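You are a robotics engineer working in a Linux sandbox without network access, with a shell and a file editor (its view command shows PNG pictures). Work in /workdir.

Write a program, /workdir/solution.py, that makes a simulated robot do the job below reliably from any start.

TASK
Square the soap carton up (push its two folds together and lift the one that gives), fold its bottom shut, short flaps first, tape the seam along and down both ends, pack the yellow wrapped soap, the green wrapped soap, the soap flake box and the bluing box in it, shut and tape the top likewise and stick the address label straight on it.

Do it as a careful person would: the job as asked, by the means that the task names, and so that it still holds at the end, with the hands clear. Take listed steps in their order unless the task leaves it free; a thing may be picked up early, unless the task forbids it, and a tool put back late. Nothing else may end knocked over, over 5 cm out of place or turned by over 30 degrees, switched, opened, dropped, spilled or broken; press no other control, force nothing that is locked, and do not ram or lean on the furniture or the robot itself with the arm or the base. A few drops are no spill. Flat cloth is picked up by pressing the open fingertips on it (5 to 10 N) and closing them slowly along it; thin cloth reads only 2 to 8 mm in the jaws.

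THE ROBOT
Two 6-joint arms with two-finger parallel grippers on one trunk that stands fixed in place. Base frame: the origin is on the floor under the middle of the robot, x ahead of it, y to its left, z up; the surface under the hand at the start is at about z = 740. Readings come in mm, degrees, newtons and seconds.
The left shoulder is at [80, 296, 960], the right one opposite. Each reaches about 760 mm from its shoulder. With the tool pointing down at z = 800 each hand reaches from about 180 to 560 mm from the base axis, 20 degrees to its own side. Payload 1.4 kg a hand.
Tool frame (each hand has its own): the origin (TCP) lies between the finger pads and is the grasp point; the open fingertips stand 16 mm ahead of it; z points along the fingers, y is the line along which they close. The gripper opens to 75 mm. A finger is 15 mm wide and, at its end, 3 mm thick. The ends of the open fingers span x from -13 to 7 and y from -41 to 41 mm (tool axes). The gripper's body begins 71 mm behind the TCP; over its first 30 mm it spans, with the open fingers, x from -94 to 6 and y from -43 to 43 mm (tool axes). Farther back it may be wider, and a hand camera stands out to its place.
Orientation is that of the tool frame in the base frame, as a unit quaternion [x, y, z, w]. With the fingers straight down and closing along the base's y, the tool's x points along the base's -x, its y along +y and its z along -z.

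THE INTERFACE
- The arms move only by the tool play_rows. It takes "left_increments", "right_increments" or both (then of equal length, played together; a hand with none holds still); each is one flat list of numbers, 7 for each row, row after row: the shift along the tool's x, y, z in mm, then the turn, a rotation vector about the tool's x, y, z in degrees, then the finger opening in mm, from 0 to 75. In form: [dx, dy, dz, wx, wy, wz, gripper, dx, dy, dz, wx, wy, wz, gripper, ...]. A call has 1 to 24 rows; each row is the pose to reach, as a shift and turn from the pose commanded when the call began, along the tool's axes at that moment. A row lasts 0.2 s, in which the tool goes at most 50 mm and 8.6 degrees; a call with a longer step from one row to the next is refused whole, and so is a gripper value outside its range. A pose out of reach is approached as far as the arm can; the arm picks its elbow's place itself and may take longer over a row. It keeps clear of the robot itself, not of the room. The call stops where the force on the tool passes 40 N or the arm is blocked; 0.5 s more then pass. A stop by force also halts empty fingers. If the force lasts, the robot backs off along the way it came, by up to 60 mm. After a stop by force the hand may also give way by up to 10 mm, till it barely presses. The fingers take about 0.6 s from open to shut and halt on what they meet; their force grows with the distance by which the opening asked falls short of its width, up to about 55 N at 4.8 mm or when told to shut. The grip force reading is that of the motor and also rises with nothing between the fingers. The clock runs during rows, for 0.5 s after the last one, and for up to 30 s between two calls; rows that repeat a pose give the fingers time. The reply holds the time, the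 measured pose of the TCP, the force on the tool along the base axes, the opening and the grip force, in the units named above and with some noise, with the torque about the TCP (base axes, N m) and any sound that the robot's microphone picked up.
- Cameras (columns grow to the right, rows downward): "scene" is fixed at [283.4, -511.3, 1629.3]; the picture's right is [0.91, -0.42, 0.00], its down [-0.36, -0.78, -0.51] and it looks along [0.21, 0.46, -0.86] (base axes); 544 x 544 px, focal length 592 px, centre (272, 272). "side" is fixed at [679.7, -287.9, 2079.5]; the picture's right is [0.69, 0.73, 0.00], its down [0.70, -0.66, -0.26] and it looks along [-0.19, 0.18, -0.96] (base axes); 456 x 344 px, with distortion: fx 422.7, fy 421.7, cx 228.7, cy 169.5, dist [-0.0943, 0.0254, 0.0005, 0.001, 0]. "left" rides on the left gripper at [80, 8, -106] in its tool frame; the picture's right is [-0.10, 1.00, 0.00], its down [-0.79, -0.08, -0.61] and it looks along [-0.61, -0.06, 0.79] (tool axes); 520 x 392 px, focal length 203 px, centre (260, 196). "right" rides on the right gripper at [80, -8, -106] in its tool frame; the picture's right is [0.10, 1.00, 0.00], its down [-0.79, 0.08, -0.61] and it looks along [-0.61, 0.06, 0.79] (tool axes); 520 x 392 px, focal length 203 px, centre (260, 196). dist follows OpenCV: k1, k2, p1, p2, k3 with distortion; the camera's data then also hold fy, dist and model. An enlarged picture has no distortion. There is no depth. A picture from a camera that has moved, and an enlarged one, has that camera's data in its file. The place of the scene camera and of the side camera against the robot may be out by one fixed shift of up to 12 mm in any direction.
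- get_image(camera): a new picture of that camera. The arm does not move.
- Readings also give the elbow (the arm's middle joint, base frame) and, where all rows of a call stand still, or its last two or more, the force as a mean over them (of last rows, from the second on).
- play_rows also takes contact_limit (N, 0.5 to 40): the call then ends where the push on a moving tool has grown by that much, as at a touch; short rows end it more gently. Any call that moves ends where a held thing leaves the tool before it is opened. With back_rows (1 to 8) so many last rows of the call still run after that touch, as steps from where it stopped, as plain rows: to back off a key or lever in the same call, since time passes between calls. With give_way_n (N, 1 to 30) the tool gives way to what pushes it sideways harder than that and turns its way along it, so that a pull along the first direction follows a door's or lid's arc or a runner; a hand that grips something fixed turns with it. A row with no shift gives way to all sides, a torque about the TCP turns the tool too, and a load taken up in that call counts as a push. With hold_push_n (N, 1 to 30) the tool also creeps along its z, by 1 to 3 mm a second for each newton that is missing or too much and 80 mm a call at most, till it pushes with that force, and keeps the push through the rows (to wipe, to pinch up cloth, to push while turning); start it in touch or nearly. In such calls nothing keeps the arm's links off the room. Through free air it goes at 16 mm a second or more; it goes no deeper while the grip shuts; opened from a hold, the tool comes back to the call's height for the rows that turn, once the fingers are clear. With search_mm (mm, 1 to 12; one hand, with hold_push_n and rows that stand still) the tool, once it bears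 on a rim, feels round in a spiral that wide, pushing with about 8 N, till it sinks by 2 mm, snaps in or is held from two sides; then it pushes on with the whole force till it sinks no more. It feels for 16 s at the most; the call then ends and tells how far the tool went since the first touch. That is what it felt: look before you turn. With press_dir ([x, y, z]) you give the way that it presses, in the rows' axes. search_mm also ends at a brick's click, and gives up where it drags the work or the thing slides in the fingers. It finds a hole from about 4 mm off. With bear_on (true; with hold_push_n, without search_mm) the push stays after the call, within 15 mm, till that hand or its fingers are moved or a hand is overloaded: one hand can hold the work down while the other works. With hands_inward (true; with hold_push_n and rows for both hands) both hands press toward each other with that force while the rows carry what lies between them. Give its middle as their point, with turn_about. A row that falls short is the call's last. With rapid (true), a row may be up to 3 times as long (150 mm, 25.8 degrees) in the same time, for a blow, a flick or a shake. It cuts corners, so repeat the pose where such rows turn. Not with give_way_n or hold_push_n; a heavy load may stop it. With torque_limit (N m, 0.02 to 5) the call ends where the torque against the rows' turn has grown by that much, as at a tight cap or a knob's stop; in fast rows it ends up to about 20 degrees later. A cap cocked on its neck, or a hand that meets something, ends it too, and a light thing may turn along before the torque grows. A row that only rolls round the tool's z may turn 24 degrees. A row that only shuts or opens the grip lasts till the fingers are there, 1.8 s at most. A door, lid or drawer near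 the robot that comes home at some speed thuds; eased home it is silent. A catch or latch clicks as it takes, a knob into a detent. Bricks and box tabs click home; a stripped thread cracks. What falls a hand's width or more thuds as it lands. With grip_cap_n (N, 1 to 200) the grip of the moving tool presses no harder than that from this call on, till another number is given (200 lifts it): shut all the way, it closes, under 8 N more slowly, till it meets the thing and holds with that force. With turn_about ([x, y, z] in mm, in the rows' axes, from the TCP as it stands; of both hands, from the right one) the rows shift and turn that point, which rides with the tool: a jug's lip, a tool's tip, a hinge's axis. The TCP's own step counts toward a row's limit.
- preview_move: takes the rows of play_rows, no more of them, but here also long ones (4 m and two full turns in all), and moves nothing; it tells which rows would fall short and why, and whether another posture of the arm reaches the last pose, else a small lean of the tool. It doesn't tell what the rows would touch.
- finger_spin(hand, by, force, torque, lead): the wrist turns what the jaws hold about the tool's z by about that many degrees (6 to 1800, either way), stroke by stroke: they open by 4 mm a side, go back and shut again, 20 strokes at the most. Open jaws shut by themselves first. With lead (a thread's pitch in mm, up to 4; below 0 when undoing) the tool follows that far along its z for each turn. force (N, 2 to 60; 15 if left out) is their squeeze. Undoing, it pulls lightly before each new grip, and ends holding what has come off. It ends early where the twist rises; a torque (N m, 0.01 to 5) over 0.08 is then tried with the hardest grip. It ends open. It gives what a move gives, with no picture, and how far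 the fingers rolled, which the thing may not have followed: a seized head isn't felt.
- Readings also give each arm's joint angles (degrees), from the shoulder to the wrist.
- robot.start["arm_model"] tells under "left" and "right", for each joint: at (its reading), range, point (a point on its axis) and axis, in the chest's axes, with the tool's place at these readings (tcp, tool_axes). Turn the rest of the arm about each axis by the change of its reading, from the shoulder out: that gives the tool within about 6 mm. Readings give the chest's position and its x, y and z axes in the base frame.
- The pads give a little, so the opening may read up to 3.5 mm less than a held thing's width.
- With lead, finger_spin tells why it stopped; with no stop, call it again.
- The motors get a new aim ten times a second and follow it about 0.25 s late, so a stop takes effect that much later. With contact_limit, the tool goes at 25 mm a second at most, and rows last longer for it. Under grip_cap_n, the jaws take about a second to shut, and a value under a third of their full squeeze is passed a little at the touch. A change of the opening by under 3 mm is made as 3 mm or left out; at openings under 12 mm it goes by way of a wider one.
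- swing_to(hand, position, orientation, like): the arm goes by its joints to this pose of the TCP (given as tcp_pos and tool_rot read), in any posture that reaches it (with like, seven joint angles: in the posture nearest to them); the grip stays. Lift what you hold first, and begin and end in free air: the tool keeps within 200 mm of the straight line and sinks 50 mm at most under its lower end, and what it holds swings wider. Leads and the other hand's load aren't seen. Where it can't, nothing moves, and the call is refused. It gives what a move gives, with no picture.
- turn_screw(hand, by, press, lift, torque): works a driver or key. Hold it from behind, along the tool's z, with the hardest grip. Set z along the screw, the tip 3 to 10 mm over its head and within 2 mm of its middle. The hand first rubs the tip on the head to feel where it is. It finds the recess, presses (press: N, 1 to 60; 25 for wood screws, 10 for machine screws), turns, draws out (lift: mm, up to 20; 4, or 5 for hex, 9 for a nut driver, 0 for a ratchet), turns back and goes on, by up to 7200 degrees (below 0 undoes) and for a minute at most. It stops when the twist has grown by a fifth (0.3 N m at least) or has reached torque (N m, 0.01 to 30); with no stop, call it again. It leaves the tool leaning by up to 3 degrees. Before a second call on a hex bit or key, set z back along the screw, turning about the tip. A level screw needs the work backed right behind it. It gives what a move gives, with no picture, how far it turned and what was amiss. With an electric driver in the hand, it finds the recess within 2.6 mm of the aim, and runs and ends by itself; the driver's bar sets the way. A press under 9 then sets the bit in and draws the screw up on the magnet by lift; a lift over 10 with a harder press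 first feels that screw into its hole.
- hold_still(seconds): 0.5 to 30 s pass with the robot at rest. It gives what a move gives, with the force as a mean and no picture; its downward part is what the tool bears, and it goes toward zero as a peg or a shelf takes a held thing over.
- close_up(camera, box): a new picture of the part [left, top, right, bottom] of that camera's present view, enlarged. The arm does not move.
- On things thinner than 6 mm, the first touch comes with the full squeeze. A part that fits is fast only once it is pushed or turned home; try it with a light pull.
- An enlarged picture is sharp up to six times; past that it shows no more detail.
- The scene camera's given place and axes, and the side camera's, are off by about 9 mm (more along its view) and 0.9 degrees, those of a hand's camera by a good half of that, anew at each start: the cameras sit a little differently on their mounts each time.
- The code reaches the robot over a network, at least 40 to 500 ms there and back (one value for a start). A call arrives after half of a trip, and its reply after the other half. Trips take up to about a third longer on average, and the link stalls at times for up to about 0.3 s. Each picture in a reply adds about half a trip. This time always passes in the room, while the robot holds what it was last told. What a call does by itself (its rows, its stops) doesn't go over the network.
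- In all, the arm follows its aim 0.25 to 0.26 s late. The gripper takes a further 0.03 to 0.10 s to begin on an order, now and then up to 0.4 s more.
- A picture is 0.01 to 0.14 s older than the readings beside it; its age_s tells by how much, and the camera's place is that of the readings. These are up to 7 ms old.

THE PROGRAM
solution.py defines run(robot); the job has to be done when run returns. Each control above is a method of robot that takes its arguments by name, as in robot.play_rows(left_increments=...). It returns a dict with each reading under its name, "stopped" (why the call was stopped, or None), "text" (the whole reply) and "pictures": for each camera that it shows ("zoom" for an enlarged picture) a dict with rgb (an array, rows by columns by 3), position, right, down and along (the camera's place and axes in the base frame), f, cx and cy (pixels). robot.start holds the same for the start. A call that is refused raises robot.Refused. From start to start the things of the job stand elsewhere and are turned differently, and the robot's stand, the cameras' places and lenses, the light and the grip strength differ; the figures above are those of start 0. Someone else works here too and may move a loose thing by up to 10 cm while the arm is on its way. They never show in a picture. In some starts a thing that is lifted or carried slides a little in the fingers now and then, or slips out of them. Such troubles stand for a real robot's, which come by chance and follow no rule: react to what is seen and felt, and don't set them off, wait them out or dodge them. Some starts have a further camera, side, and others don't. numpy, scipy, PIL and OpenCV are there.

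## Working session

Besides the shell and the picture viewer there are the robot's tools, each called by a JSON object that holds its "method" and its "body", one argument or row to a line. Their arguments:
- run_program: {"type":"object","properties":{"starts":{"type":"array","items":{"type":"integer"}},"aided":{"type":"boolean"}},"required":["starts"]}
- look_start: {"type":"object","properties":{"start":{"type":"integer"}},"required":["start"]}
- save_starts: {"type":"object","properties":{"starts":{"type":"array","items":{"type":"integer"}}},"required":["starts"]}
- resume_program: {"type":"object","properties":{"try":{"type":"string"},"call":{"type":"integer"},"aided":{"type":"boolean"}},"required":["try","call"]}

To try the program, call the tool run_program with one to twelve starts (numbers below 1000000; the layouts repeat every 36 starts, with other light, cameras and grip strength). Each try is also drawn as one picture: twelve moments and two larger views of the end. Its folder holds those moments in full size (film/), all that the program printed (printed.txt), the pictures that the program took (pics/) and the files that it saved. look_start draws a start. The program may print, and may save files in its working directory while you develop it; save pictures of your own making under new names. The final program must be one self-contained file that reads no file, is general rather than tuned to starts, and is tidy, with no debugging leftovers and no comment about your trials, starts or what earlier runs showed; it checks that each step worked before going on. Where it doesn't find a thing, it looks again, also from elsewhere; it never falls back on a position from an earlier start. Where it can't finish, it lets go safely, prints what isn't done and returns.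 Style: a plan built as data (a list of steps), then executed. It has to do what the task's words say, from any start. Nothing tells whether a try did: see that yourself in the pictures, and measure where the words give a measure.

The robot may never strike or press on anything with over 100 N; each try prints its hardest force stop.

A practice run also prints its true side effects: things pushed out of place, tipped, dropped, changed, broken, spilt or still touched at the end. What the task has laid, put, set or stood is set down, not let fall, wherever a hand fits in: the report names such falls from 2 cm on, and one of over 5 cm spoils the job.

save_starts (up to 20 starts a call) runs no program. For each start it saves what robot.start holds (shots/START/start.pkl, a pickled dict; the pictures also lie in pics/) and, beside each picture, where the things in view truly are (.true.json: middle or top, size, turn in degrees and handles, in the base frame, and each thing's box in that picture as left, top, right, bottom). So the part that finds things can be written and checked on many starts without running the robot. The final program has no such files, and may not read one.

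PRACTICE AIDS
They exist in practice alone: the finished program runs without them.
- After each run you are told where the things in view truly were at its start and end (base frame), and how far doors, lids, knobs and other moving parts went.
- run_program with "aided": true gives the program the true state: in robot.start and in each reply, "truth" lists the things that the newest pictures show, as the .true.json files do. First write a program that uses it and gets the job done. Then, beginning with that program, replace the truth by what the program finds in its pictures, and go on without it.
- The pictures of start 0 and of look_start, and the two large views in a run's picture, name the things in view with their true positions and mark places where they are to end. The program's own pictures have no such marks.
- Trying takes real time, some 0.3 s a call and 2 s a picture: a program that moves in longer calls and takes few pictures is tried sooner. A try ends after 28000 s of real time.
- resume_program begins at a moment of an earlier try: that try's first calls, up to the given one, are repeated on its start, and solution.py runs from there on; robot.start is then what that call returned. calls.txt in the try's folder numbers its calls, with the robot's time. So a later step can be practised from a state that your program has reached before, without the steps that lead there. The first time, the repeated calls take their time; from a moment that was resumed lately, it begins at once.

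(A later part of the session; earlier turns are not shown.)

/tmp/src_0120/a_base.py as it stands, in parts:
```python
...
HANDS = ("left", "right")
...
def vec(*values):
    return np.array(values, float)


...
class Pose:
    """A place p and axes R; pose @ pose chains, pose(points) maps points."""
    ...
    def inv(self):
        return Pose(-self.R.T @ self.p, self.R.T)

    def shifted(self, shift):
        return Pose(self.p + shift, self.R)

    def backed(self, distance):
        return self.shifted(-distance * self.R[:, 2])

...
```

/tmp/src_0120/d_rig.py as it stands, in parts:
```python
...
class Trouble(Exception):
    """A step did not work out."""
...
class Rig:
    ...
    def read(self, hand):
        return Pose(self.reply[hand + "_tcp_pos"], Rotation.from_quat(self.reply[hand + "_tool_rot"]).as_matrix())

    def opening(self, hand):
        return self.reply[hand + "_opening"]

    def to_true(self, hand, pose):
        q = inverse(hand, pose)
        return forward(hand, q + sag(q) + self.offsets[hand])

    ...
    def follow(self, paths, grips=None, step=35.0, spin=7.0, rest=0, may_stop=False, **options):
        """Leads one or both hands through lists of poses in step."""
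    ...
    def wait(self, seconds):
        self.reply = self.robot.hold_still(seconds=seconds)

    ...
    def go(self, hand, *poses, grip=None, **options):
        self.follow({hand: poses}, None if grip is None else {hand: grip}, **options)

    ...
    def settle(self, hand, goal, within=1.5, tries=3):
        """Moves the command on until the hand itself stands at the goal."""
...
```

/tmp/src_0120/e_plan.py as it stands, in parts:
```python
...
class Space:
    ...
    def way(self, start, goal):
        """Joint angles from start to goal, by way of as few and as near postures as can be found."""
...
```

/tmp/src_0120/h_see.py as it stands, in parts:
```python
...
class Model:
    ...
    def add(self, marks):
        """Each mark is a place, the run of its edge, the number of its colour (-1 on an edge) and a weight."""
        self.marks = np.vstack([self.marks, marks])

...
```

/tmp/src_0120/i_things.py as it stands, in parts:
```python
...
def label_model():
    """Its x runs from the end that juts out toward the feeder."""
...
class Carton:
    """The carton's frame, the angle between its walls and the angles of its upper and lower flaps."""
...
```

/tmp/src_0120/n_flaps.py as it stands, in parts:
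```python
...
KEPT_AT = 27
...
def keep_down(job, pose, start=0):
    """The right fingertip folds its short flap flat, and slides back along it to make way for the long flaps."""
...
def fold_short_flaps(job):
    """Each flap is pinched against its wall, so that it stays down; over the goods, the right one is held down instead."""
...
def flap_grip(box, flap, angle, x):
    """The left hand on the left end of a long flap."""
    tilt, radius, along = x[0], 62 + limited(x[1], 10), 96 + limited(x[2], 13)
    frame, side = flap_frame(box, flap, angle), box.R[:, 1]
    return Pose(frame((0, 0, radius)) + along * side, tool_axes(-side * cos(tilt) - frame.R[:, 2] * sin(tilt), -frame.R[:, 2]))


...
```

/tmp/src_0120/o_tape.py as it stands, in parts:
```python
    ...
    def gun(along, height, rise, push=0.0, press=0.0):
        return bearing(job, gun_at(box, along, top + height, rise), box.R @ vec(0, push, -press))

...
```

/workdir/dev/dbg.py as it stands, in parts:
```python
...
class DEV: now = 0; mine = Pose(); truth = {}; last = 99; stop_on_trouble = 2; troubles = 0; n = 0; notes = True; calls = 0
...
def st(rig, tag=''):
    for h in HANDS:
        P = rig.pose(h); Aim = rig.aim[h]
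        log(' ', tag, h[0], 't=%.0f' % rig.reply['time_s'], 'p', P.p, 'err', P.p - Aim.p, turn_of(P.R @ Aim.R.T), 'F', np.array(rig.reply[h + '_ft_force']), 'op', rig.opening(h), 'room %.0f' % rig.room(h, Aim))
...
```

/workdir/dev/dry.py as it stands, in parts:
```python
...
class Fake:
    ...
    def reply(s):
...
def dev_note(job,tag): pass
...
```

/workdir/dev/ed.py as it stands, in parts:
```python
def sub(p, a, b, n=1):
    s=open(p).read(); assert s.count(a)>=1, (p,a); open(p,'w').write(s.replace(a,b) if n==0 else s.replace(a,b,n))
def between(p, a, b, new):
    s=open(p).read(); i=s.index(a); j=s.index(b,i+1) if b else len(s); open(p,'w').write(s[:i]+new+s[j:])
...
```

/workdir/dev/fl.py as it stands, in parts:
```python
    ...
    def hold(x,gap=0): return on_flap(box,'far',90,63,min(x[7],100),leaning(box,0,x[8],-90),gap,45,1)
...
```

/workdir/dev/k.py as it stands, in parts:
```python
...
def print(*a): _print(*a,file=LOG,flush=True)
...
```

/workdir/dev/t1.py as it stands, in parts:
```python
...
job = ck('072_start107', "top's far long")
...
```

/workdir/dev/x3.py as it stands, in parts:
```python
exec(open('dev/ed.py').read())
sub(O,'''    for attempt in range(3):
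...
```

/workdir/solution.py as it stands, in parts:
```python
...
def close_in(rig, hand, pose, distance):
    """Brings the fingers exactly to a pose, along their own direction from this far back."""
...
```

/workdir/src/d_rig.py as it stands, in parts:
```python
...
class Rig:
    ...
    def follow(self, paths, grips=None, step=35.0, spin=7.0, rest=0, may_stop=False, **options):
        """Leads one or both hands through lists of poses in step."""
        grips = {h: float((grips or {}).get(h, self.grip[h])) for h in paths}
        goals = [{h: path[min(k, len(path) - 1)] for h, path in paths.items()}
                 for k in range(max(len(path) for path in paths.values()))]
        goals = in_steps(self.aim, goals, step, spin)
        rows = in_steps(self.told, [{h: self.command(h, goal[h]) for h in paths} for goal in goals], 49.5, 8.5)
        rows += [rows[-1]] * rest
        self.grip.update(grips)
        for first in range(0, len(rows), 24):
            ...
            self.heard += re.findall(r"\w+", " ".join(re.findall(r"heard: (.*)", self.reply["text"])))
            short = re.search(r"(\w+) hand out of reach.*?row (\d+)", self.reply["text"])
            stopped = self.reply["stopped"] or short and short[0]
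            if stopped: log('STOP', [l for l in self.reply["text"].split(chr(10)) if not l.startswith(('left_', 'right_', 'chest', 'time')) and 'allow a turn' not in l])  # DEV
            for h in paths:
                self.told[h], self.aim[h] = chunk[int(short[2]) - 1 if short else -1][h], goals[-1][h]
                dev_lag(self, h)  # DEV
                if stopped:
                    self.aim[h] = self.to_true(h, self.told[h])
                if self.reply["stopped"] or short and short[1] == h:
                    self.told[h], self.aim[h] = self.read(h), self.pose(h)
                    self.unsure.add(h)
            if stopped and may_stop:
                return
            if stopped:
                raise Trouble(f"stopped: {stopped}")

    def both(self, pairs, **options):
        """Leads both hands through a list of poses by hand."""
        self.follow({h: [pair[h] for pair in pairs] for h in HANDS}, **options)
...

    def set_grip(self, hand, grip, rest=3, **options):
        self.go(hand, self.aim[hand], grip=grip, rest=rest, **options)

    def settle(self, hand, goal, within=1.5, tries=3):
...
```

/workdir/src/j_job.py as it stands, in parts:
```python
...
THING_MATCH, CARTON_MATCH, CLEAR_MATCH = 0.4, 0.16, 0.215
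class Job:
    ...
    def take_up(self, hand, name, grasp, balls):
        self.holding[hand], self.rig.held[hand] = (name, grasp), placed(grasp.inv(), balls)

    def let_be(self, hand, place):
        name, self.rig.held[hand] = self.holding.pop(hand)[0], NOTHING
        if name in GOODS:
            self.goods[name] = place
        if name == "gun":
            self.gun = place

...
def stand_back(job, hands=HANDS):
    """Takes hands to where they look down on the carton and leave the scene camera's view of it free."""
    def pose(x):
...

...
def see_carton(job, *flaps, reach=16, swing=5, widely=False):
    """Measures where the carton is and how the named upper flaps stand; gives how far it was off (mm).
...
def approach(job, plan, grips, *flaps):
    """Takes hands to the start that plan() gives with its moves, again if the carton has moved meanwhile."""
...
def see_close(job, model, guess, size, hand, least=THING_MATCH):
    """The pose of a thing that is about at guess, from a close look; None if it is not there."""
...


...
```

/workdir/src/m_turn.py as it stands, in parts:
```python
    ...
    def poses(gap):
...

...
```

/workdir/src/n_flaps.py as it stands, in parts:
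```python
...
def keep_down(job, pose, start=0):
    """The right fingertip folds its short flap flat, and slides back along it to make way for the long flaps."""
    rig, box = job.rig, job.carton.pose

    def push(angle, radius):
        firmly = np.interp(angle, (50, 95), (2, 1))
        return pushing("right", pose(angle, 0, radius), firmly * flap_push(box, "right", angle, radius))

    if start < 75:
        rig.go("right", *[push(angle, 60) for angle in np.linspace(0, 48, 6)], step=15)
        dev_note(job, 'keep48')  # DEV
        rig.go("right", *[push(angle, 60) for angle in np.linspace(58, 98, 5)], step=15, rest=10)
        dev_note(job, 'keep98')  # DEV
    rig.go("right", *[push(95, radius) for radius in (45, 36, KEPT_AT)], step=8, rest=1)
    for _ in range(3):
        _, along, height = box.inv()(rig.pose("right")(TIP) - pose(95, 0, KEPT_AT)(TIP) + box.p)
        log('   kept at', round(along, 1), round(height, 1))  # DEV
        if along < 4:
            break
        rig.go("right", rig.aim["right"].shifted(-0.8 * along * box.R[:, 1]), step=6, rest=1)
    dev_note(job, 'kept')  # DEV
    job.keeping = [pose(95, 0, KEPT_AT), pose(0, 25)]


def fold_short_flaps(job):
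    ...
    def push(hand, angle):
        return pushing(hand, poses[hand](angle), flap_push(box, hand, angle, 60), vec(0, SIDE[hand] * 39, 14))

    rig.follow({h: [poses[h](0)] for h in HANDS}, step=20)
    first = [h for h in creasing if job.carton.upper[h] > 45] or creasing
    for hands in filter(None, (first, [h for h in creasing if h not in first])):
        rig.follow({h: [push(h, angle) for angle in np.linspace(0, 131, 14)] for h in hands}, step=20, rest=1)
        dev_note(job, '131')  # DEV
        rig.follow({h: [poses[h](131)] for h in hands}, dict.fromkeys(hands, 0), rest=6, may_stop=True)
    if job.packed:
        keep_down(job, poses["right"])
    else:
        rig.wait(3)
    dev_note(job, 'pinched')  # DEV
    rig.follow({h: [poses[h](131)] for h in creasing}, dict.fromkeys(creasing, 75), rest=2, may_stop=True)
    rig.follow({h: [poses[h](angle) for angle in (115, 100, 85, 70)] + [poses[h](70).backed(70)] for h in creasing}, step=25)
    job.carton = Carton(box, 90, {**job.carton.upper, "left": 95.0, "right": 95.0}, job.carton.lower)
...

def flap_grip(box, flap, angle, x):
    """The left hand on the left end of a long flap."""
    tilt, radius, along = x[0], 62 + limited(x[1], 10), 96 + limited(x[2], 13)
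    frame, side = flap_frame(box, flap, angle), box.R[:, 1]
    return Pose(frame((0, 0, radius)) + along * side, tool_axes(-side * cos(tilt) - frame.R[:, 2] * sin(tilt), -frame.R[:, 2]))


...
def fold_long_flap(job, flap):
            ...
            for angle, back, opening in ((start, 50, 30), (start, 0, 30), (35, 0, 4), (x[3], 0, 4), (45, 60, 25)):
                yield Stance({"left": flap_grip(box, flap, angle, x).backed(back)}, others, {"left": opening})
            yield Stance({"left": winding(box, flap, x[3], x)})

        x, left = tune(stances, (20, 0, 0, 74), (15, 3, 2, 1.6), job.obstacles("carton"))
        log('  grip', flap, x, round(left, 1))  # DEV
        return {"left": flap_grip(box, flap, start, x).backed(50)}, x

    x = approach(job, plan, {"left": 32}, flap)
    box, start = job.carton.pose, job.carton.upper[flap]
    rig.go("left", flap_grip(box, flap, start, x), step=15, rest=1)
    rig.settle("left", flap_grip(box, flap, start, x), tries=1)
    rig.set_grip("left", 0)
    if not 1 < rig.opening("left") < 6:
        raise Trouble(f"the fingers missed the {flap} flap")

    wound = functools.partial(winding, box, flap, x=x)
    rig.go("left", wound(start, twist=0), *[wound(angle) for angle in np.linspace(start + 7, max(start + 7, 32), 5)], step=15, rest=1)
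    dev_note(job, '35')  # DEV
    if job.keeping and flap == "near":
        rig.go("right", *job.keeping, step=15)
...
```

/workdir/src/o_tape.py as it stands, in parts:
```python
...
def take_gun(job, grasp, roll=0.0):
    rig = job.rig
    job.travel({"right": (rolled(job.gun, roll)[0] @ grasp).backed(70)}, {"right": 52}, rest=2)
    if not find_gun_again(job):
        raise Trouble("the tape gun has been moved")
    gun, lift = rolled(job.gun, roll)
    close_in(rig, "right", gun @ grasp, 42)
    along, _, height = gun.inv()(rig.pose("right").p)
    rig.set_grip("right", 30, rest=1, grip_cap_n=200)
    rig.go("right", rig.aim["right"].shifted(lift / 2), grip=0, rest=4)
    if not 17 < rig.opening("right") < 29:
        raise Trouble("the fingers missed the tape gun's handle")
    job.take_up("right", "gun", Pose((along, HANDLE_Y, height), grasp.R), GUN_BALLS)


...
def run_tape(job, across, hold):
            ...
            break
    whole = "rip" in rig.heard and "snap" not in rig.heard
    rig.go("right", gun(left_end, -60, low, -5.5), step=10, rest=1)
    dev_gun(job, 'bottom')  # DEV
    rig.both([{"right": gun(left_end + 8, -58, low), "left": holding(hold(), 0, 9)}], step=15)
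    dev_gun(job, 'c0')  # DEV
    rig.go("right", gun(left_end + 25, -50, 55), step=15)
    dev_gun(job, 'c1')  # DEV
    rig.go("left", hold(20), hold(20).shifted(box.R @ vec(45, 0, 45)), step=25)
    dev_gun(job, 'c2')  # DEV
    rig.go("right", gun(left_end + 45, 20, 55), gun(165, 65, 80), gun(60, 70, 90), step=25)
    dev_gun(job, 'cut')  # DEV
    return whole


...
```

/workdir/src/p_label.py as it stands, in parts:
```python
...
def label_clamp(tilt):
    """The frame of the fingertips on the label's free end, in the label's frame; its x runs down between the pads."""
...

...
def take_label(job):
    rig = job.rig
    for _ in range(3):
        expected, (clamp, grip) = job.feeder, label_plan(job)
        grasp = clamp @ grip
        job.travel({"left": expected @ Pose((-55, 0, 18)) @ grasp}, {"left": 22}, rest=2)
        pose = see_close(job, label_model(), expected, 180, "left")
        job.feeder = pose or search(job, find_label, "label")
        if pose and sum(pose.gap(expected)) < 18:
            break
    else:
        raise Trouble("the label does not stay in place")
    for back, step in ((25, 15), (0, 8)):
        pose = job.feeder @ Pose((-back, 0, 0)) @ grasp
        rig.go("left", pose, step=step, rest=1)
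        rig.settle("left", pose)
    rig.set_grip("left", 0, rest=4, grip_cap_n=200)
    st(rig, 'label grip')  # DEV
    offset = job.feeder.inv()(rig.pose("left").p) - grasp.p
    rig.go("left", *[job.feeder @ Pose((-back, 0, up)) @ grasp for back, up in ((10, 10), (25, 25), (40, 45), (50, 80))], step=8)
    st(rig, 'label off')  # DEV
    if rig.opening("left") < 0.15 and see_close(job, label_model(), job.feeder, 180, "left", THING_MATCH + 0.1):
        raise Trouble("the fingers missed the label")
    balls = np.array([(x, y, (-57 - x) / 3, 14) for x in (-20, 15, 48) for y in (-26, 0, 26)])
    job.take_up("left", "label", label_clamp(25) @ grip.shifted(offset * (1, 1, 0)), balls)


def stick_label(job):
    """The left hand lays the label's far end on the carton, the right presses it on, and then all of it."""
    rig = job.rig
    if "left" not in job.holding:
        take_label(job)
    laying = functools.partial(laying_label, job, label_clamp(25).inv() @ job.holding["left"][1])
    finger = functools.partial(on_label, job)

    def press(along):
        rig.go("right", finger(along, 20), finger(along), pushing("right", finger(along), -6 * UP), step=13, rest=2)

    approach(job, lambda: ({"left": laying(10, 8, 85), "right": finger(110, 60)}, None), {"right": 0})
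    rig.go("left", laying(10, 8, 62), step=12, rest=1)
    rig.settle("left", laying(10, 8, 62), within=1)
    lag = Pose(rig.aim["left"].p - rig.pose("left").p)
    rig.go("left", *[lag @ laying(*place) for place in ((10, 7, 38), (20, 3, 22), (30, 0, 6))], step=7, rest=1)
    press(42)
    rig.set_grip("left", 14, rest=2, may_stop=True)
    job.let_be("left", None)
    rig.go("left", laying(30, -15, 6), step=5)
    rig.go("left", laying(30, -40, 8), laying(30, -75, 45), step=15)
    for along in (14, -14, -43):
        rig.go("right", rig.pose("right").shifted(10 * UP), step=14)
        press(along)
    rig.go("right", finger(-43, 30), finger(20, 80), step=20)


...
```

```bash
cd /workdir && cp -r src /tmp/src_0200 && cat > /tmp/e1.py <<'EOF'
exec(open('dev/ed.py').read())
# A
sub(D,'''        """Leads one or both hands through lists of poses in step."""''','''        """Leads one or both hands through lists of poses in step; tells whether they went the whole way."""''')
sub(D,'''                    self.aim[h] = self.to_true(h, self.told[h])
                if self.reply["stopped"] or short and short[1] == h:
                    self.told[h], self.aim[h] = self.read(h), self.pose(h)
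                    self.unsure.add(h)
            if stopped and may_stop:
                return
            if stopped:
                raise Trouble(f"stopped: {stopped}")
''','''                    self.aim[h] = self.to_true(h, self.told[h])
            for h in HANDS:
                if self.reply["stopped"] or short and short[1] == h:
                    self.told[h], self.aim[h] = self.read(h), self.pose(h)
                    self.unsure.add(h)
            if stopped and may_stop:
                return False
            if stopped:
                raise Trouble(f"stopped: {stopped}")
        return True
''')
sub(D,'''    def set_grip(self, hand, grip, rest=3, **options):
        self.go(hand, self.aim[hand], grip=grip, rest=rest, **options)
''','''    def work_fingers(self, poses, grip, rest=3, **options):
        """Opens or shuts hands at these poses. A stop halts the fingers and lets both arms go slack, so they are told again."""
        aims, grips = {**self.aim, **poses}, {**self.grip, **dict.fromkeys(poses, grip)}
        if not self.follow({h: [poses[h]] for h in poses}, grips, rest=rest, may_stop=True, **options):
            self.follow({h: [aims[h]] for h in HANDS}, grips, step=12, rest=rest, may_stop=True)

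    def set_grip(self, hand, grip, rest=3, **options):
        self.work_fingers({hand: self.aim[hand]}, grip, rest, **options)
''')
import re,glob
for p in glob.glob('src/*.py'):
    s=open(p).read()
    t=re.sub(r'(rig\.set_grip\(.*), may_stop=True\)', r'\1)', s)
    if t!=s: open(p,'w').write(t); print('changed',p)
sub(O,'''    rig.go("right", rig.aim["right"].shifted(lift / 2), grip=0, rest=4)''','''    rig.work_fingers({"right": rig.aim["right"].shifted(lift / 2)}, 0, rest=4)''')
# C
sub(O,'hold(20).shifted(box.R @ vec(45, 0, 45))','hold(20).shifted(box.R @ vec(0, 30, 20))')
sub(O,'gun(60, 70, 90), step=25)','gun(60, 70, 90), step=25, may_stop=True)')
# D
sub(N,'''    """The right fingertip folds its short flap flat, and slides back along it to make way for the long flaps."""''',
'''    """The right fingertip folds its short flap flat, and slides back along it to make way for the long flaps.
    Tells whether it has come to rest on the flap."""''')
sub(N,'''    job.keeping = [pose(95, 0, KEPT_AT), pose(0, 25)]
''','''    job.keeping = [pose(95, 0, KEPT_AT), pose(0, 25)]
    return -14 < height < 8
''')
between(N,'''        rig.follow({h: [poses[h](131)] for h in hands}, dict.fromkeys(hands, 0)''','def flap_grip','''        rig.work_fingers({h: poses[h](131) for h in hands}, 0, rest=6)
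    doubtful = [h for h in creasing if not 5.5 < rig.opening(h) < 10.5]
    if not job.packed:
        rig.wait(3)
    elif not keep_down(job, poses["right"]):
        doubtful.append("right")
    dev_note(job, 'pinched')  # DEV
    rig.work_fingers({h: poses[h](131) for h in creasing}, 75, rest=2)
    rig.follow({h: [poses[h](angle) for angle in (115, 100, 85, 70)] + [poses[h](70).backed(70)] for h in creasing}, step=25)
    job.carton = Carton(box, 90, {**job.carton.upper, "right": 95.0, **dict.fromkeys(creasing, 104.0)}, job.carton.lower)
    stand_back(job, creasing)
    see_carton(job, *doubtful, reach=24, swing=8)
    if min(job.carton.upper[h] for h in HANDS) < 80:
        raise Trouble("a short flap has sprung back")


''')
# E, F
sub(N,'''    x = approach(job, plan, {"left": 32}, flap)
    box, start = job.carton.pose, job.carton.upper[flap]
    rig.go("left", flap_grip(box, flap, start, x), step=15, rest=1)
    rig.settle("left", flap_grip(box, flap, start, x), tries=1)
''','''    if job.packed and not job.keeping and job.carton.upper["far"] < 25:
        fold_short_flaps(job)
    x = approach(job, plan, {"left": 32}, flap)
    box, start = job.carton.pose, job.carton.upper[flap]
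    close_in(rig, "left", flap_grip(box, flap, start, x), 50)
''')
# J
between(P,'''    offset = job.feeder.inv()''','def stick_label','''    offset = job.feeder.inv()(rig.pose("left").p) - grasp.p
    balls = np.array([(x, y, (-57 - x) / 3, 14) for x in (-20, 15, 48) for y in (-26, 0, 26)])
    job.take_up("left", "label", label_clamp(25) @ grip.shifted(offset * (1, 1, 0)), balls)
    rig.go("left", *[job.feeder @ Pose((-back, 0, up)) @ grasp for back, up in ((10, 10), (25, 25), (40, 45), (50, 80))], step=8)
    st(rig, 'label off')  # DEV
    if rig.opening("left") < 0.15 and see_close(job, label_model(), job.feeder, 180, "left", THING_MATCH + 0.1):
        job.let_be("left", None)
        raise Trouble("the fingers missed the label")


''')
EOF
python3 /tmp/e1.py; grep -n "keep_down\|start=0\|set_grip" src/*.py; cat src/b_shape.py; grep -n "SHUT\b" src/i_things.py | head; sed -n '/^class Carton/,/^def /p' src/i_things.py; cat dev/lib.py
```

```text
changed src/n_flaps.py
changed src/y_run.py
changed src/p_label.py
changed src/o_tape.py
changed src/k_goods.py
src/d_rig.py:162:    def set_grip(self, hand, grip, rest=3, **options):
src/k_goods.py:113:    rig.set_grip(hand, 0, rest=6, grip_cap_n=25)
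src/k_goods.py:147:    rig.set_grip(hand, min(round(rig.opening(hand) + wide), 75), rest=3, grip_cap_n=200)
src/n_flaps.py:41:def keep_down(job, pose, start=0):
src/n_flaps.py:90:    elif not keep_down(job, poses["right"]):
src/n_flaps.py:137:    rig.set_grip("left", 0)
src/n_flaps.py:152:    rig.set_grip("left", 25, rest=2)
src/o_tape.py:41:    rig.set_grip("right", 30, rest=1, grip_cap_n=200)
src/o_tape.py:51:    rig.set_grip("right", 52)
src/p_label.py:62:    rig.set_grip("left", 0, rest=4, grip_cap_n=200)
src/p_label.py:91:    rig.set_grip("left", 14, rest=2)
src/y_run.py:47:            rig.set_grip(hand, min(rig.opening(hand) + 22, 75), grip_cap_n=200)

# ---------------------------------------------------------------- shapes and clearance

class Block:
    """A block: the pose of its middle and its size along that pose's axes."""

    def __init__(self, pose, size):
        self.pose, self.size = pose, np.array(size, float)

    def corners(self):
        return self.pose(self.size / 2 * np.array([(x, y, z) for x in (-1, 1) for y in (-1, 1) for z in (-1, 1)]))

    def moved(self, pose):
        return Block(pose @ self.pose, self.size)

    def dots(self):
        """Balls without a radius, all over the block."""
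        xs, ys, zs = (np.linspace(-s / 2, s / 2, 2 + int(s / 30)) for s in self.size)
        return placed(self.pose, np.array([(x, y, z, 0) for x in xs for y in ys for z in zs]))


def span(frame, xs, ys, zs):
    """The block between these bounds along the axes of a frame."""
    return Block(frame @ Pose(np.mean([xs, ys, zs], axis=1)), np.ptp([xs, ys, zs], axis=1))


FINGER_SECTIONS = ((12.5, 3, -9), (5, 4, -16), (-4, 6, -25), (-14, 8, -34), (-25, 13, -45), (-38, 19, -60), (-54, 26, -94))
FINGER_BALLS = np.array([[x, thick - r, z, r] for z, thick, back in FINGER_SECTIONS for r in [max(3.5, thick / 2)]
                         for x in np.linspace(8 - r, back + r, 2 + int((8 - back) / (2 * r + 12)))])
BODY_BALLS = np.array([[x, y, -75, 14] for x in (-80, -55, -30, -5) for y in (-30, 0, 30)]
                      + [[-44, 0, z, 31] for z in (-105, -135, -170)]
                      + [[-80, 0, -100, 15], [88, 0, -121, 19]] + [[x, 0, -122, 6] for x in range(0, 70, 11)], float)
WRIST_BALLS = np.array([[0, 0, 0, 38], [0, 0, 40, 34], [-50, 0, 74, 34], [0, 0, 74, 34]], float)
ARM_BALLS = np.array([[-60, 0, z, 36] for z in (60, 110, 160, 205)] + [[0, 0, 0, 48]], float)
UPPER_BALLS = np.array([[0, 0, z, 46] for z in range(0, 264, 44)], float)
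NOTHING = np.zeros((0, 4))


def placed(pose, balls):
    return np.column_stack([pose(balls[:, :3]), balls[:, 3]])


@functools.lru_cache(maxsize=None)
def gripper_balls(opening):
    finger = FINGER_BALLS + (0, opening / 2, 0, 0)
    return np.vstack([np.stack([finger, finger * (1, -1, 1, 1)], 1).reshape(-1, 4), BODY_BALLS])


def hand_balls(hand, pose, opening, q):
    """Balls (centre, radius) that cover fingers, gripper, camera and forearm; the fingertips come first."""
    _, fore, wrist, _ = arm_frames(hand, q)
    return np.vstack([placed(pose, gripper_balls(opening)), placed(wrist, WRIST_BALLS), placed(fore, ARM_BALLS)])


def clearances(balls, blocks):
    """For each ball, its distance from the nearest of the blocks."""
    places, axes, sizes = (np.array(v) for v in zip(*[(b.pose.p, b.pose.R, b.size) for b in blocks]))
    excess = np.abs((balls[:, :3] - places[:, None]) @ axes) - sizes[:, None] / 2
    return (np.sqrt((np.maximum(excess, 0) ** 2).sum(2)) + np.minimum(excess.max(2), 0)).min(0) - balls[:, 3]


def balls_apart(a, b):
    return (cdist(a[:, :3], b[:, :3]) - b[:, 3]).min(1) - a[:, 3]


ROBOT = [Block(Pose((45, 0, 825)), (250, 880, 66)), Block(Pose((-30, 0, 1200)), (70, 70, 700)),
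         Block(Pose((65, 300, 930)), (100, 100, 150)), Block(Pose((65, -300, 930)), (100, 100, 150))]
TABLE_TOP = Block(Pose((600, 0, TABLE - 50)), (800, 2000, 100))
60:OPEN, SHUT = dict.fromkeys(FLAPS, 0.0), dict.fromkeys(FLAPS, 90.0)
81:        if self.upper == SHUT:
class Carton:
    """The carton's frame, the angle between its walls and the angles of its upper and lower flaps."""

    def __init__(self, pose, wall=90.0, upper=OPEN, lower=OPEN):
        self.pose, self.wall, self.upper, self.lower = pose, wall, dict(upper), dict(lower)

    def panels(self):
        walls = [Block(frame, (BOARD, 240, 2 * LONG_HINGE) if FLAPS[f][0] else (BOARD, 170, 2 * SHORT_HINGE))
                 for f, frame in wall_frames(self.wall).items()]
        return walls + [flap_block(self.wall, f, angles[f], end)
                        for end, angles in ((1, self.upper), (-1, self.lower)) for f in FLAPS]

    def blocks(self):
        return [panel.moved(self.pose) for panel in self.panels()]

    def model(self):
        """The creases of flaps that stand in line with their walls are faint, and count less; a shut seam may be taped."""
        model = Model(self.panels(), 24)
        if self.upper == SHUT:
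            model.marks[(np.abs(model.marks[:, 0]) < 3) & (model.marks[:, 2] > SHORT_HINGE), 7] = 0.15
            for x in (-24, 24):
                model.add_line(vec(x, -120, LONG_HINGE + BOARD / 2), vec(x, 120, LONG_HINGE + BOARD / 2))
        for flap, frame in wall_frames(self.wall).items():
            out, _, up = frame.inv()(model.marks[:, :3]).T
            for end, angles in ((1, self.upper), (-1, self.lower)):
                on_hinge = np.hypot(out, end * up - (LONG_HINGE if FLAPS[flap][0] else SHORT_HINGE)) < 3
                model.marks[on_hinge & (abs(angles[flap]) < 20), 7] = 0.3
        return model

    def flap_model(self, flap, angle):
        """The carton with one upper flap set to an angle, and only that flap outlined."""
        panels = Carton(self.pose, self.wall, {**self.upper, flap: angle}, self.lower).panels()
        return Model(panels, 12, [flap_block(self.wall, flap, angle)])

    def sheared(self, wall):
        """The open carton about the same middle, with another angle between its walls."""
        rise = 85 * (sin(wall) - sin(self.wall)) * self.lies()
        return Carton(self.pose.shifted(rise * UP), wall)

    def squared(self):
        """The frame that the standing carton will have once its short flaps have made it square."""
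        return self.pose @ Pose(R=rz((self.wall - 90) / 2))

    def lies(self):
        return self.pose.R[2, 2] < 0.5

    def front(self):
        """While it lies on its front wall: the middle of that wall on the table, x toward the top flaps."""
        return self.pose @ lying(Pose(), self.wall).inv()


def lying(front, wall):
import glob, os
os.chdir('/workdir/dev')
for f in sorted(glob.glob('/workdir/src/[a-y]_*.py')) + ['/workdir/dev/dbg.py']:
    exec(compile(open(f).read(), f, 'exec'))
os.chdir('/workdir')
def log(*a): print(*a, flush=True)
def save(img, name='t'): cv2.imwrite(f'/workdir/dev/{name}.png', img[..., ::-1])
def grid_of(ims, cols):
    h = max(i.shape[0] for i in ims); w = max(i.shape[1] for i in ims)
    ims = [np.pad(i, ((0, h - i.shape[0]), (0, w - i.shape[1]), (0, 0))) for i in ims]
    ims += [np.zeros_like(ims[0])] * (-len(ims) % cols)
    return np.vstack([np.hstack(ims[i:i + cols]) for i in range(0, len(ims), cols)])
def why(stances,obstacles=[]):
    for i,s in enumerate(stances):
        for h,p in s.poses.items():
            q=inverse(h,p); B=hand_balls(h,p,s.openings.get(h,0),q)
            c=clearances(B,s.work+[TABLE_TOP]); d=clearances(B,list(obstacles)+s.others+ROBOT); n=len(FINGER_BALLS)*2
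            print('   ',i,h[0],np.round(q).astype(int),'finger %.0f body %.0f(%d) obst %.0f(%d)'%(c[20:n].min(),c[n:].min(),c[n:].argmin(),d.min(),d.argmin()-n),'strain %.1f'%strain(s,list(obstacles)).max())
def ck(run, what):
    """the job as it was after a step of a run"""
    for l in open('/workdir/runs/%s/log.txt' % run):
        if l.startswith('DONE') and what in l:
            t = float(l.split(' t=')[1].split()[0]); m = os.path.getmtime('/workdir/runs/%s/log.txt' % run)
            c = [f for f in glob.glob('/workdir/dev/ck/*.pkl') if abs(float(os.path.basename(f).split('_')[0]) - t) < 0.06 and os.path.getmtime(f) < m + 1]
            return pload(max(c, key=os.path.getmtime))[1]
def pics_of(run):
    import json
    for f in sorted(glob.glob('/workdir/runs/%s/pics/*.png' % run)):
        d = json.load(open(f[:-4] + '.json')); d['rgb'] = cv2.imread(f)[..., ::-1].copy(); yield os.path.basename(f)[:-4], d
def survey_views(run, count=13):
    """calibrated views of a run's survey, from its pictures alone"""
    R = type('R', (), {})(); R.start = pickle.load(open('/workdir/shots/0/start.pkl', 'rb')); rig = Rig(R); V = []; last = {}
    for name, d in list(pics_of(run)):
        cam = name.split('_')[1]
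        if name.startswith('000') or len(V) >= count: continue
        v = View(d, cam)
        if cam in HANDS: v.joints = inverse(cam, v.told @ rig.nominal_mounts[cam].inv())
        V.append(v)
    k = -1
    for v in V:
        if v.camera == 'left': k += 1
        kk = k + 1 if v.camera == 'scene' else k
        v.mask_out(np.vstack([np.vstack([hand_balls(h, forward(h, SURVEY[h][kk]), 75, vec(*SURVEY[h][kk])), placed(arm_frames(h, vec(*SURVEY[h][kk]))[0], UPPER_BALLS)]) for h in HANDS]))
    c = calibrate(V, rig.nominal_mounts); W = level_grid(np.arange(330, 640, 10.), np.arange(-450, 250, 10.), TABLE)
    for cam in CAMERAS:
        cast = np.median(np.vstack([chroma(v.sample(v.rgb, W))[v.sees(W)] for v in V if v.camera == cam]), 0) - WOOD
        for v in V:
            if v.camera == cam: v.cast = cast
    return V, c
def plot(job, extra=(), k=0.6):
    """top view: x up, y to the left"""
    im = np.full((int(800 * k), int(1300 * k), 3), 255, np.uint8)
    px = lambda P: np.round(np.c_[(500 - P[:, 1]) * k, (900 - P[:, 0]) * k]).astype(np.int32)
    def blk(b, c, t=1): cv2.polylines(im, [cv2.convexHull(px(b.corners()))], True, c, t)
    T = job.table; cv2.polylines(im, [px(np.array([(T.near, -800), (T.near, T.left), (900, T.left)]))], False, (120, 80, 0), 2)
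    for b in (job.zone or []): blk(b, (170, 220, 170))
    for b in job.clutter + ROBOT: blk(b, (150, 150, 150))
    for n, bs in job.things().items():
        for b in bs: blk(b, {'y': (200, 200, 0), 'g': (0, 150, 0), 's': (255, 100, 200), 'b': (0, 0, 255), 'c': (150, 90, 30), 'f': (0, 0, 0)}[n[0]] if n != 'gun' else (255, 0, 0), 2 if n != 'carton' else 1)
    for b in extra: blk(b, (0, 200, 200))
    return im
def pics_between(run, t0, t1):
    """files of the pictures taken between two times"""
    calls = [l.split() for l in open('/workdir/runs/%s/calls.txt' % run) if l.split()[-1] in ('close_up', 'get_image')]
    fs = [f for f in sorted(glob.glob('/workdir/runs/%s/pics/*.png' % run), key=lambda f: int(os.path.basename(f).split('_')[0])) if not os.path.basename(f).startswith('000')]
    return [(float(c[1]), f) for c, f in zip(calls, fs) if t0 <= float(c[1]) <= t1]
def show(run, t0, t1, cols=3, h=380):
    ims = []
    for t, f in pics_between(run, t0, t1):
        im = cv2.imread(f)[..., ::-1]; im = cv2.resize(im, None, fx=h / im.shape[0], fy=h / im.shape[0], interpolation=cv2.INTER_AREA).copy()
        cv2.putText(im, '%.0f' % t, (4, 16), 0, 0.55, (255, 255, 0), 2); ims.append(im)
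    save(grid_of(ims, cols)); print(len(ims))
```

```bash
cd /workdir && cat dev/dbg.py | sed -n 1,260p
```

```text
# ---- dev helpers
import pickle, time, os, glob, traceback
np.set_printoptions(linewidth=200, suppress=True, precision=1)
LOG = open('log.txt', 'w')
T0 = time.time()
class DEV: now = 0; mine = Pose(); truth = {}; last = 99; stop_on_trouble = 2; troubles = 0; n = 0; notes = True; calls = 0
def log(*a): print(*a, file=LOG, flush=True)
def st(rig, tag=''):
    for h in HANDS:
        P = rig.pose(h); Aim = rig.aim[h]
        log(' ', tag, h[0], 't=%.0f' % rig.reply['time_s'], 'p', P.p, 'err', P.p - Aim.p, turn_of(P.R @ Aim.R.T), 'F', np.array(rig.reply[h + '_ft_force']), 'op', rig.opening(h), 'room %.0f' % rig.room(h, Aim))
def dev_lag(rig, h):
    lag = rig.told[h].gap(rig.read(h))[0]
    if lag > 53: log('   LAG', h[0], '%.0f' % lag, 'F %.1f' % np.linalg.norm(rig.reply[h + '_ft_force']), [f.name for f in traceback.extract_stack() if f.name not in ('follow', 'go', 'both', 'dev_lag')][-1])
def dump(name, x): pickle.dump(x, open(name, 'wb'))
def plain(v): return dict(rgb=v.rgb, camera=v.camera, f=v.f, centre=v.centre, told=(v.told.p, v.told.R), pose=(v.pose.p, v.pose.R), free=v.free, cast=v.cast, joints=getattr(v, 'joints', None))
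def unplain(d):
    v = View.__new__(View); v.cast = np.zeros(3); v.__dict__.update(d); v.told = Pose(*d['told']); v.pose = Pose(*d['pose']); return v
class Spy:
    def __init__(self, robot):
        self._robot = robot; self.start = robot.start; self.Refused = robot.Refused; self.note(robot.start)
    def note(self, r):
        DEV.now = r.get('time_s', DEV.now)
        if not r.get('pictures'): return
        T = r.get('truth') or []
        if isinstance(T, dict): T = T.get('things', T)
        for t in T:
            name = t['name'].replace('soap carton ', '')
            key = (name, tuple(np.round(np.array(t['centre']) / 25))) if name == 'wrapped soap' else (name,)
            DEV.truth[key] = dict(t, name=name, t=DEV.now)
    def __getattr__(self, name):
        def call(**k):
            r = getattr(self._robot, name)(**k); self.note(r); DEV.calls += 1
            return r
        return call
def fresh(age=6.0):
    D = {}
    for t in sorted(DEV.truth.values(), key=lambda t: -t['t']):
        if t['t'] > DEV.now - age:
            t = dict(t); name = t['name']
            if 'centre' in t: t['centre'] = DEV.mine(t['centre'])
            if 'axis' in t: t['axis'] = DEV.mine.R @ t['axis']
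            if 'yaw' in t: t['yaw'] = t['yaw'] + heading(DEV.mine.R[:, 0])
            while name in D: name += "'"
            D[name] = t
    return D
def wall_angle(D):
    a = [t['now'] if 'back' not in k else 180 - t['now'] for k, t in D.items() if k.endswith('wall')]
    return a[0] if a else None
def box_of(D):
    us = [-np.array(t['axis']) for k, t in D.items() if k.endswith('wall')]
    sg = {'front bottom flap': 1, 'front top flap': -1, 'back bottom flap': -1, 'back top flap': 1}
    vs = [s * np.array(D[k]['axis']) for k, s in sg.items() if k in D]
    if not us or not vs: return None
    u = unit(np.mean(us, 0)); v = unit(np.mean(vs, 0)); v = unit(v - u * (u @ v)); R = np.column_stack([u, v, np.cross(u, v)])
    a = wall_angle(D); d = R @ vec(0, -cos(a), sin(a)); n = R @ vec(0, sin(a), cos(a)); w = R[:, 2]
    offs = {'soap carton': -85 * d - 1.75 * w, 'back wall': 85 * d + 1.75 * w, 'left wall': 120 * v + 1.75 * n, 'right wall': -120 * v - 1.75 * n}
    return Pose(np.mean([np.array(D[k]['centre']) - o for k, o in offs.items() if k in D], 0), R)
def carton_truth(D=None):
    D = D or fresh(); K = box_of(D)
    fl = {''.join(w[0] for w in k.split()[:2]): round(t['now']) for k, t in sorted(D.items()) if 'flap' in k and "'" not in k and abs(t['now']) > 1}
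    if K is None: return None, 'no truth %s' % fl if fl else ''
    return K, 'TRUE %s yaw %.1f top %s walls %s %s' % (K.p, heading(K.R[:, 1]) - 90, np.round(K.R[:, 0] * 100).astype(int), wall_angle(D), fl)
def overlay(v, model, pose, size, out=300):
    m = np.array(model.marks); m = m[~hidden(pose.inv()(v.pose.p), m[:, :3], model.blocks)]
    c = v.project(pose(m[:, :3].mean(0))) if len(m) else v.centre; r = size / 2 * v.f / np.linalg.norm(pose.p - v.pose.p); k = out / 2 / r
    im = cv2.warpAffine(v.rgb, np.array([[k, 0, out / 2 - k * c[0]], [0, k, out / 2 - k * c[1]]]), (out, out), flags=cv2.INTER_CUBIC)
    for u, x in zip((v.project(pose(m[:, :3])) - c) * k + out / 2, m):
        if abs(u).max() < 2000: cv2.circle(im, tuple(int(round(a)) for a in u), 1, (0, 255, 255) if x[6] < 0 else (255, 255, 255) if x[7] > 0 else (0, 0, 0), -1)
    return im
def keep(job, kind, views, model, pose, size, **more):
    DEV.n += 1; name = 'v%04d_%s' % (job.rig.reply['time_s'], kind)
    if views:
        cv2.imwrite(name + '.png', np.hstack([overlay(v, model, pose, size) for v in views[:3]])[..., ::-1])
        pdump(name + '.pkl', dict(views=[plain(v) for v in views], pose=pose, truth=fresh(), obstacles=job.obstacles('carton')[len(job.clutter):], **more))
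    return name
def nearest(D, names, p):
    c = [t for t in D.values() if t['name'] in names]
    return min(c, key=lambda t: np.linalg.norm(t['centre'] - p)) if c else None
GOOD_NAMES = ('wrapped soap', 'soap flake box', 'bluing box')
def dev_survey(job, views):
    D = fresh(999); pairs = []
    for p, names in [(g.pose.p, GOOD_NAMES) for g in job.goods.values()] + [(job.feeder.p, ('address label',)), (job.gun((-141.5, 50.5, 0)), ('red tape gun',)), (job.carton.front().p, ('soap carton',))]:
        t = nearest(D, names, p)
        if t and np.linalg.norm((t['centre'] - p)[:2]) < 25: pairs.append((t['centre'][:2], p[:2]))
    log('  table', job.table.near, job.table.left, 'carton', job.carton.front().p, '%.1f' % heading(job.carton.front().R[:, 0]), 'gun', job.gun.p, '%.0f' % heading(job.gun.R[:, 0]), 'label', job.feeder.p, {k[:5]: g.pose.p[:2].round().tolist() for k, g in job.goods.items()})
    if len(pairs) > 2:
        a, b = map(np.array, zip(*pairs)); ca, cb = a.mean(0), b.mean(0); A, B = a - ca, b - cb
        ang = math.degrees(math.atan2((A[:, 0] * B[:, 1] - A[:, 1] * B[:, 0]).sum(), (A * B).sum()))
        DEV.mine = Pose(np.r_[cb, 0] - rz(ang) @ np.r_[ca, 0], rz(ang))
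        log('  frame', DEV.mine.p, '%.2f' % ang, 'resid', np.linalg.norm(DEV.mine(np.c_[a, 0 * a[:, 0]])[:, :2] - b, axis=1))
def dev_carton(job, views, seen, match, flaps):
    name = keep(job, 'carton', views, seen.model(), seen.pose, 480, before=job.carton, seen=seen, flaps=flaps)
    K, text = carton_truth(); yaw = heading(seen.pose.R[:, 1]) - 90
    err = 'err %s %.1f' % (seen.pose.p - K.p, wrap(yaw - heading(K.R[:, 1]) + 90)) if K else ''
    log('  %s m=%.2f' % (name, match), ''.join(v.camera[0] for v in views), seen.pose.p, '%.1f' % yaw, 'moved %.0f %.1f' % job.carton.pose.gap(seen.pose), 'wall %.0f' % seen.wall if seen.lies() else '', {f: int(seen.upper[f]) for f in flaps} or '', err, text)
def dev_thing(job, views, model, guess, pose, match):
    size = 2.2 * np.linalg.norm(model.marks[:, :3], axis=1).max() + 40
    name = keep(job, 'thing', views, model, pose, size, guess=guess, marks=model.marks, blocks=model.blocks, spacing=model.spacing, carton=job.carton); D = fresh(); err = ''
    if size > 350: P, names, yaw0 = pose @ Pose(-ROLL) @ Pose((-141.5, 50.5, 0)), ('red tape gun',), 0
    elif size > 220: P, names, yaw0 = pose, ('address label',), 90
    else: P, names, yaw0 = pose, GOOD_NAMES, 0
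    t = nearest(D, names, P.p)
    if t: err = '%s err %s %.1f tilt %s' % (t['name'], P.p - t['centre'], wrap(heading(P.R[:, 0]) - t['yaw'] - yaw0, 180), t.get('tilt'))
    log('  %s m=%.2f' % (name, match), ''.join(v.camera[0] for v in views), pose.p, 'moved %.0f %.1f' % guess.gap(pose), err)
def dev_shot(job, size=520):
    if DEV.notes and job.carton: job.rig.look_at(job.carton.pose.p, size, ('scene',)); return True
def dev_note(job, tag):
    st(job.rig, tag)
    if dev_shot(job): log('   ', tag, carton_truth(fresh(0.5))[1])
def dev_gun(job, tag):
    rig = job.rig; box = job.carton.pose; G = box.inv() @ rig.pose('right') @ job.holding['right'][1].inv()
    text = ''
    if tag in ('ready', 'mid', 'bottom', 'c0', 'c1', 'c2', 'cut') and dev_shot(job, 600):
        t = fresh(0.5).get('red tape gun'); text = carton_truth(fresh(0.5))[1]
        if t: text = 'gun err %s ' % (G((-141.5, 50.5, 0)) - box.inv()(t['centre'])) + text
    log('  gun', tag, 't=%.0f' % rig.reply['time_s'], G.p - (0, 0, 52.25), 'op', rig.opening('right'), ''.join(w[0] for w in rig.heard), text.split(' top ')[0])
class _P(pickle.Pickler):
    def persistent_id(self, o):
        if isinstance(o, type) and globals().get(o.__name__) is o and o.__name__ not in ('Rotation',): return ('c', o.__name__)
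        if o is self.robot: return ('r',)
class _U(pickle.Unpickler):
    def persistent_load(self, pid): return globals()[pid[1]] if pid[0] == 'c' else self.robot
def pdump(name, x, robot=_P):
    with open(name, 'wb') as f:
        p = _P(f, 4); p.robot = robot; p.dump(x)
def pload(name, robot=0):
    u = _U(open(name, 'rb')); u.robot = robot; return u.load()
def dev_done(job, number, what):
    rig = job.rig; rig.wait(0.5); r = rig.reply
    pdump('/workdir/dev/ck/%.2f_%d_%d.pkl' % (r['time_s'], r['left_tcp_pos'][0], r['right_tcp_pos'][0]), (what, job, DEV.mine, DEV.calls), rig.robot)
    log('DONE', number, what, 'call', DEV.calls, 't=%.1f real %.0f cpu %.0f' % (r['time_s'], time.time() - T0, time.process_time()))
def dev_start(job):
    robot = Spy(job.rig.robot); job.rig.robot = robot; r = robot.start; DEV.now = r['time_s']
    if r['time_s'] < 1: return job, 0
    def far(f):
        t, a, b = map(float, os.path.basename(f)[:-4].split('_'))
        return 5 * abs(t - r['time_s']) + abs(a - r['left_tcp_pos'][0]) + abs(b - r['right_tcp_pos'][0]) - os.path.getmtime(f) * 1e-9
    f = min(glob.glob('/workdir/dev/ck/*.pkl'), key=far); what, old, DEV.mine, DEV.calls = pload(f, robot); log('RESTORED', what, f)
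    job.__dict__.update(old.__dict__); job.rig.reply = r
    return job, [p[0] for p in PLAN].index(what) + 1
def dev_step(job, number, first, what):
    if first <= number <= DEV.last: log('---', number, what); return True
class Enough(BaseException): pass
def dev_trouble(job, what, trouble):
    log('TROUBLE', what, trouble, [(f.name, f.lineno) for f in traceback.extract_tb(trouble.__traceback__)][1:]); st(job.rig)
    try: dev_shot(job, 800)
    except Exception: pass
    DEV.troubles += 1
    if DEV.troubles >= DEV.stop_on_trouble: raise Enough()
_Rig_init = Rig.__init__
def _init(self, robot):
    if 'scene' not in robot.start.get('pictures', {}): robot = type('R', (), dict(start=dict(robot.start, pictures={'scene': dict(rgb=np.zeros((8, 8, 3), np.uint8), f=1, cx=1, cy=1, position=(0, 0, 0), right=(1, 0, 0), down=(0, 1, 0), along=(0, 0, 1))}), real=robot))
    _Rig_init(self, robot); self.robot = getattr(robot, 'real', robot) if isinstance(robot, type) else robot
Rig.__init__ = _init
_run = run
def run(robot):
    try: _run(robot)
    except Enough: print('dev: stopped')
    except Exception: log(traceback.format_exc()); raise
```

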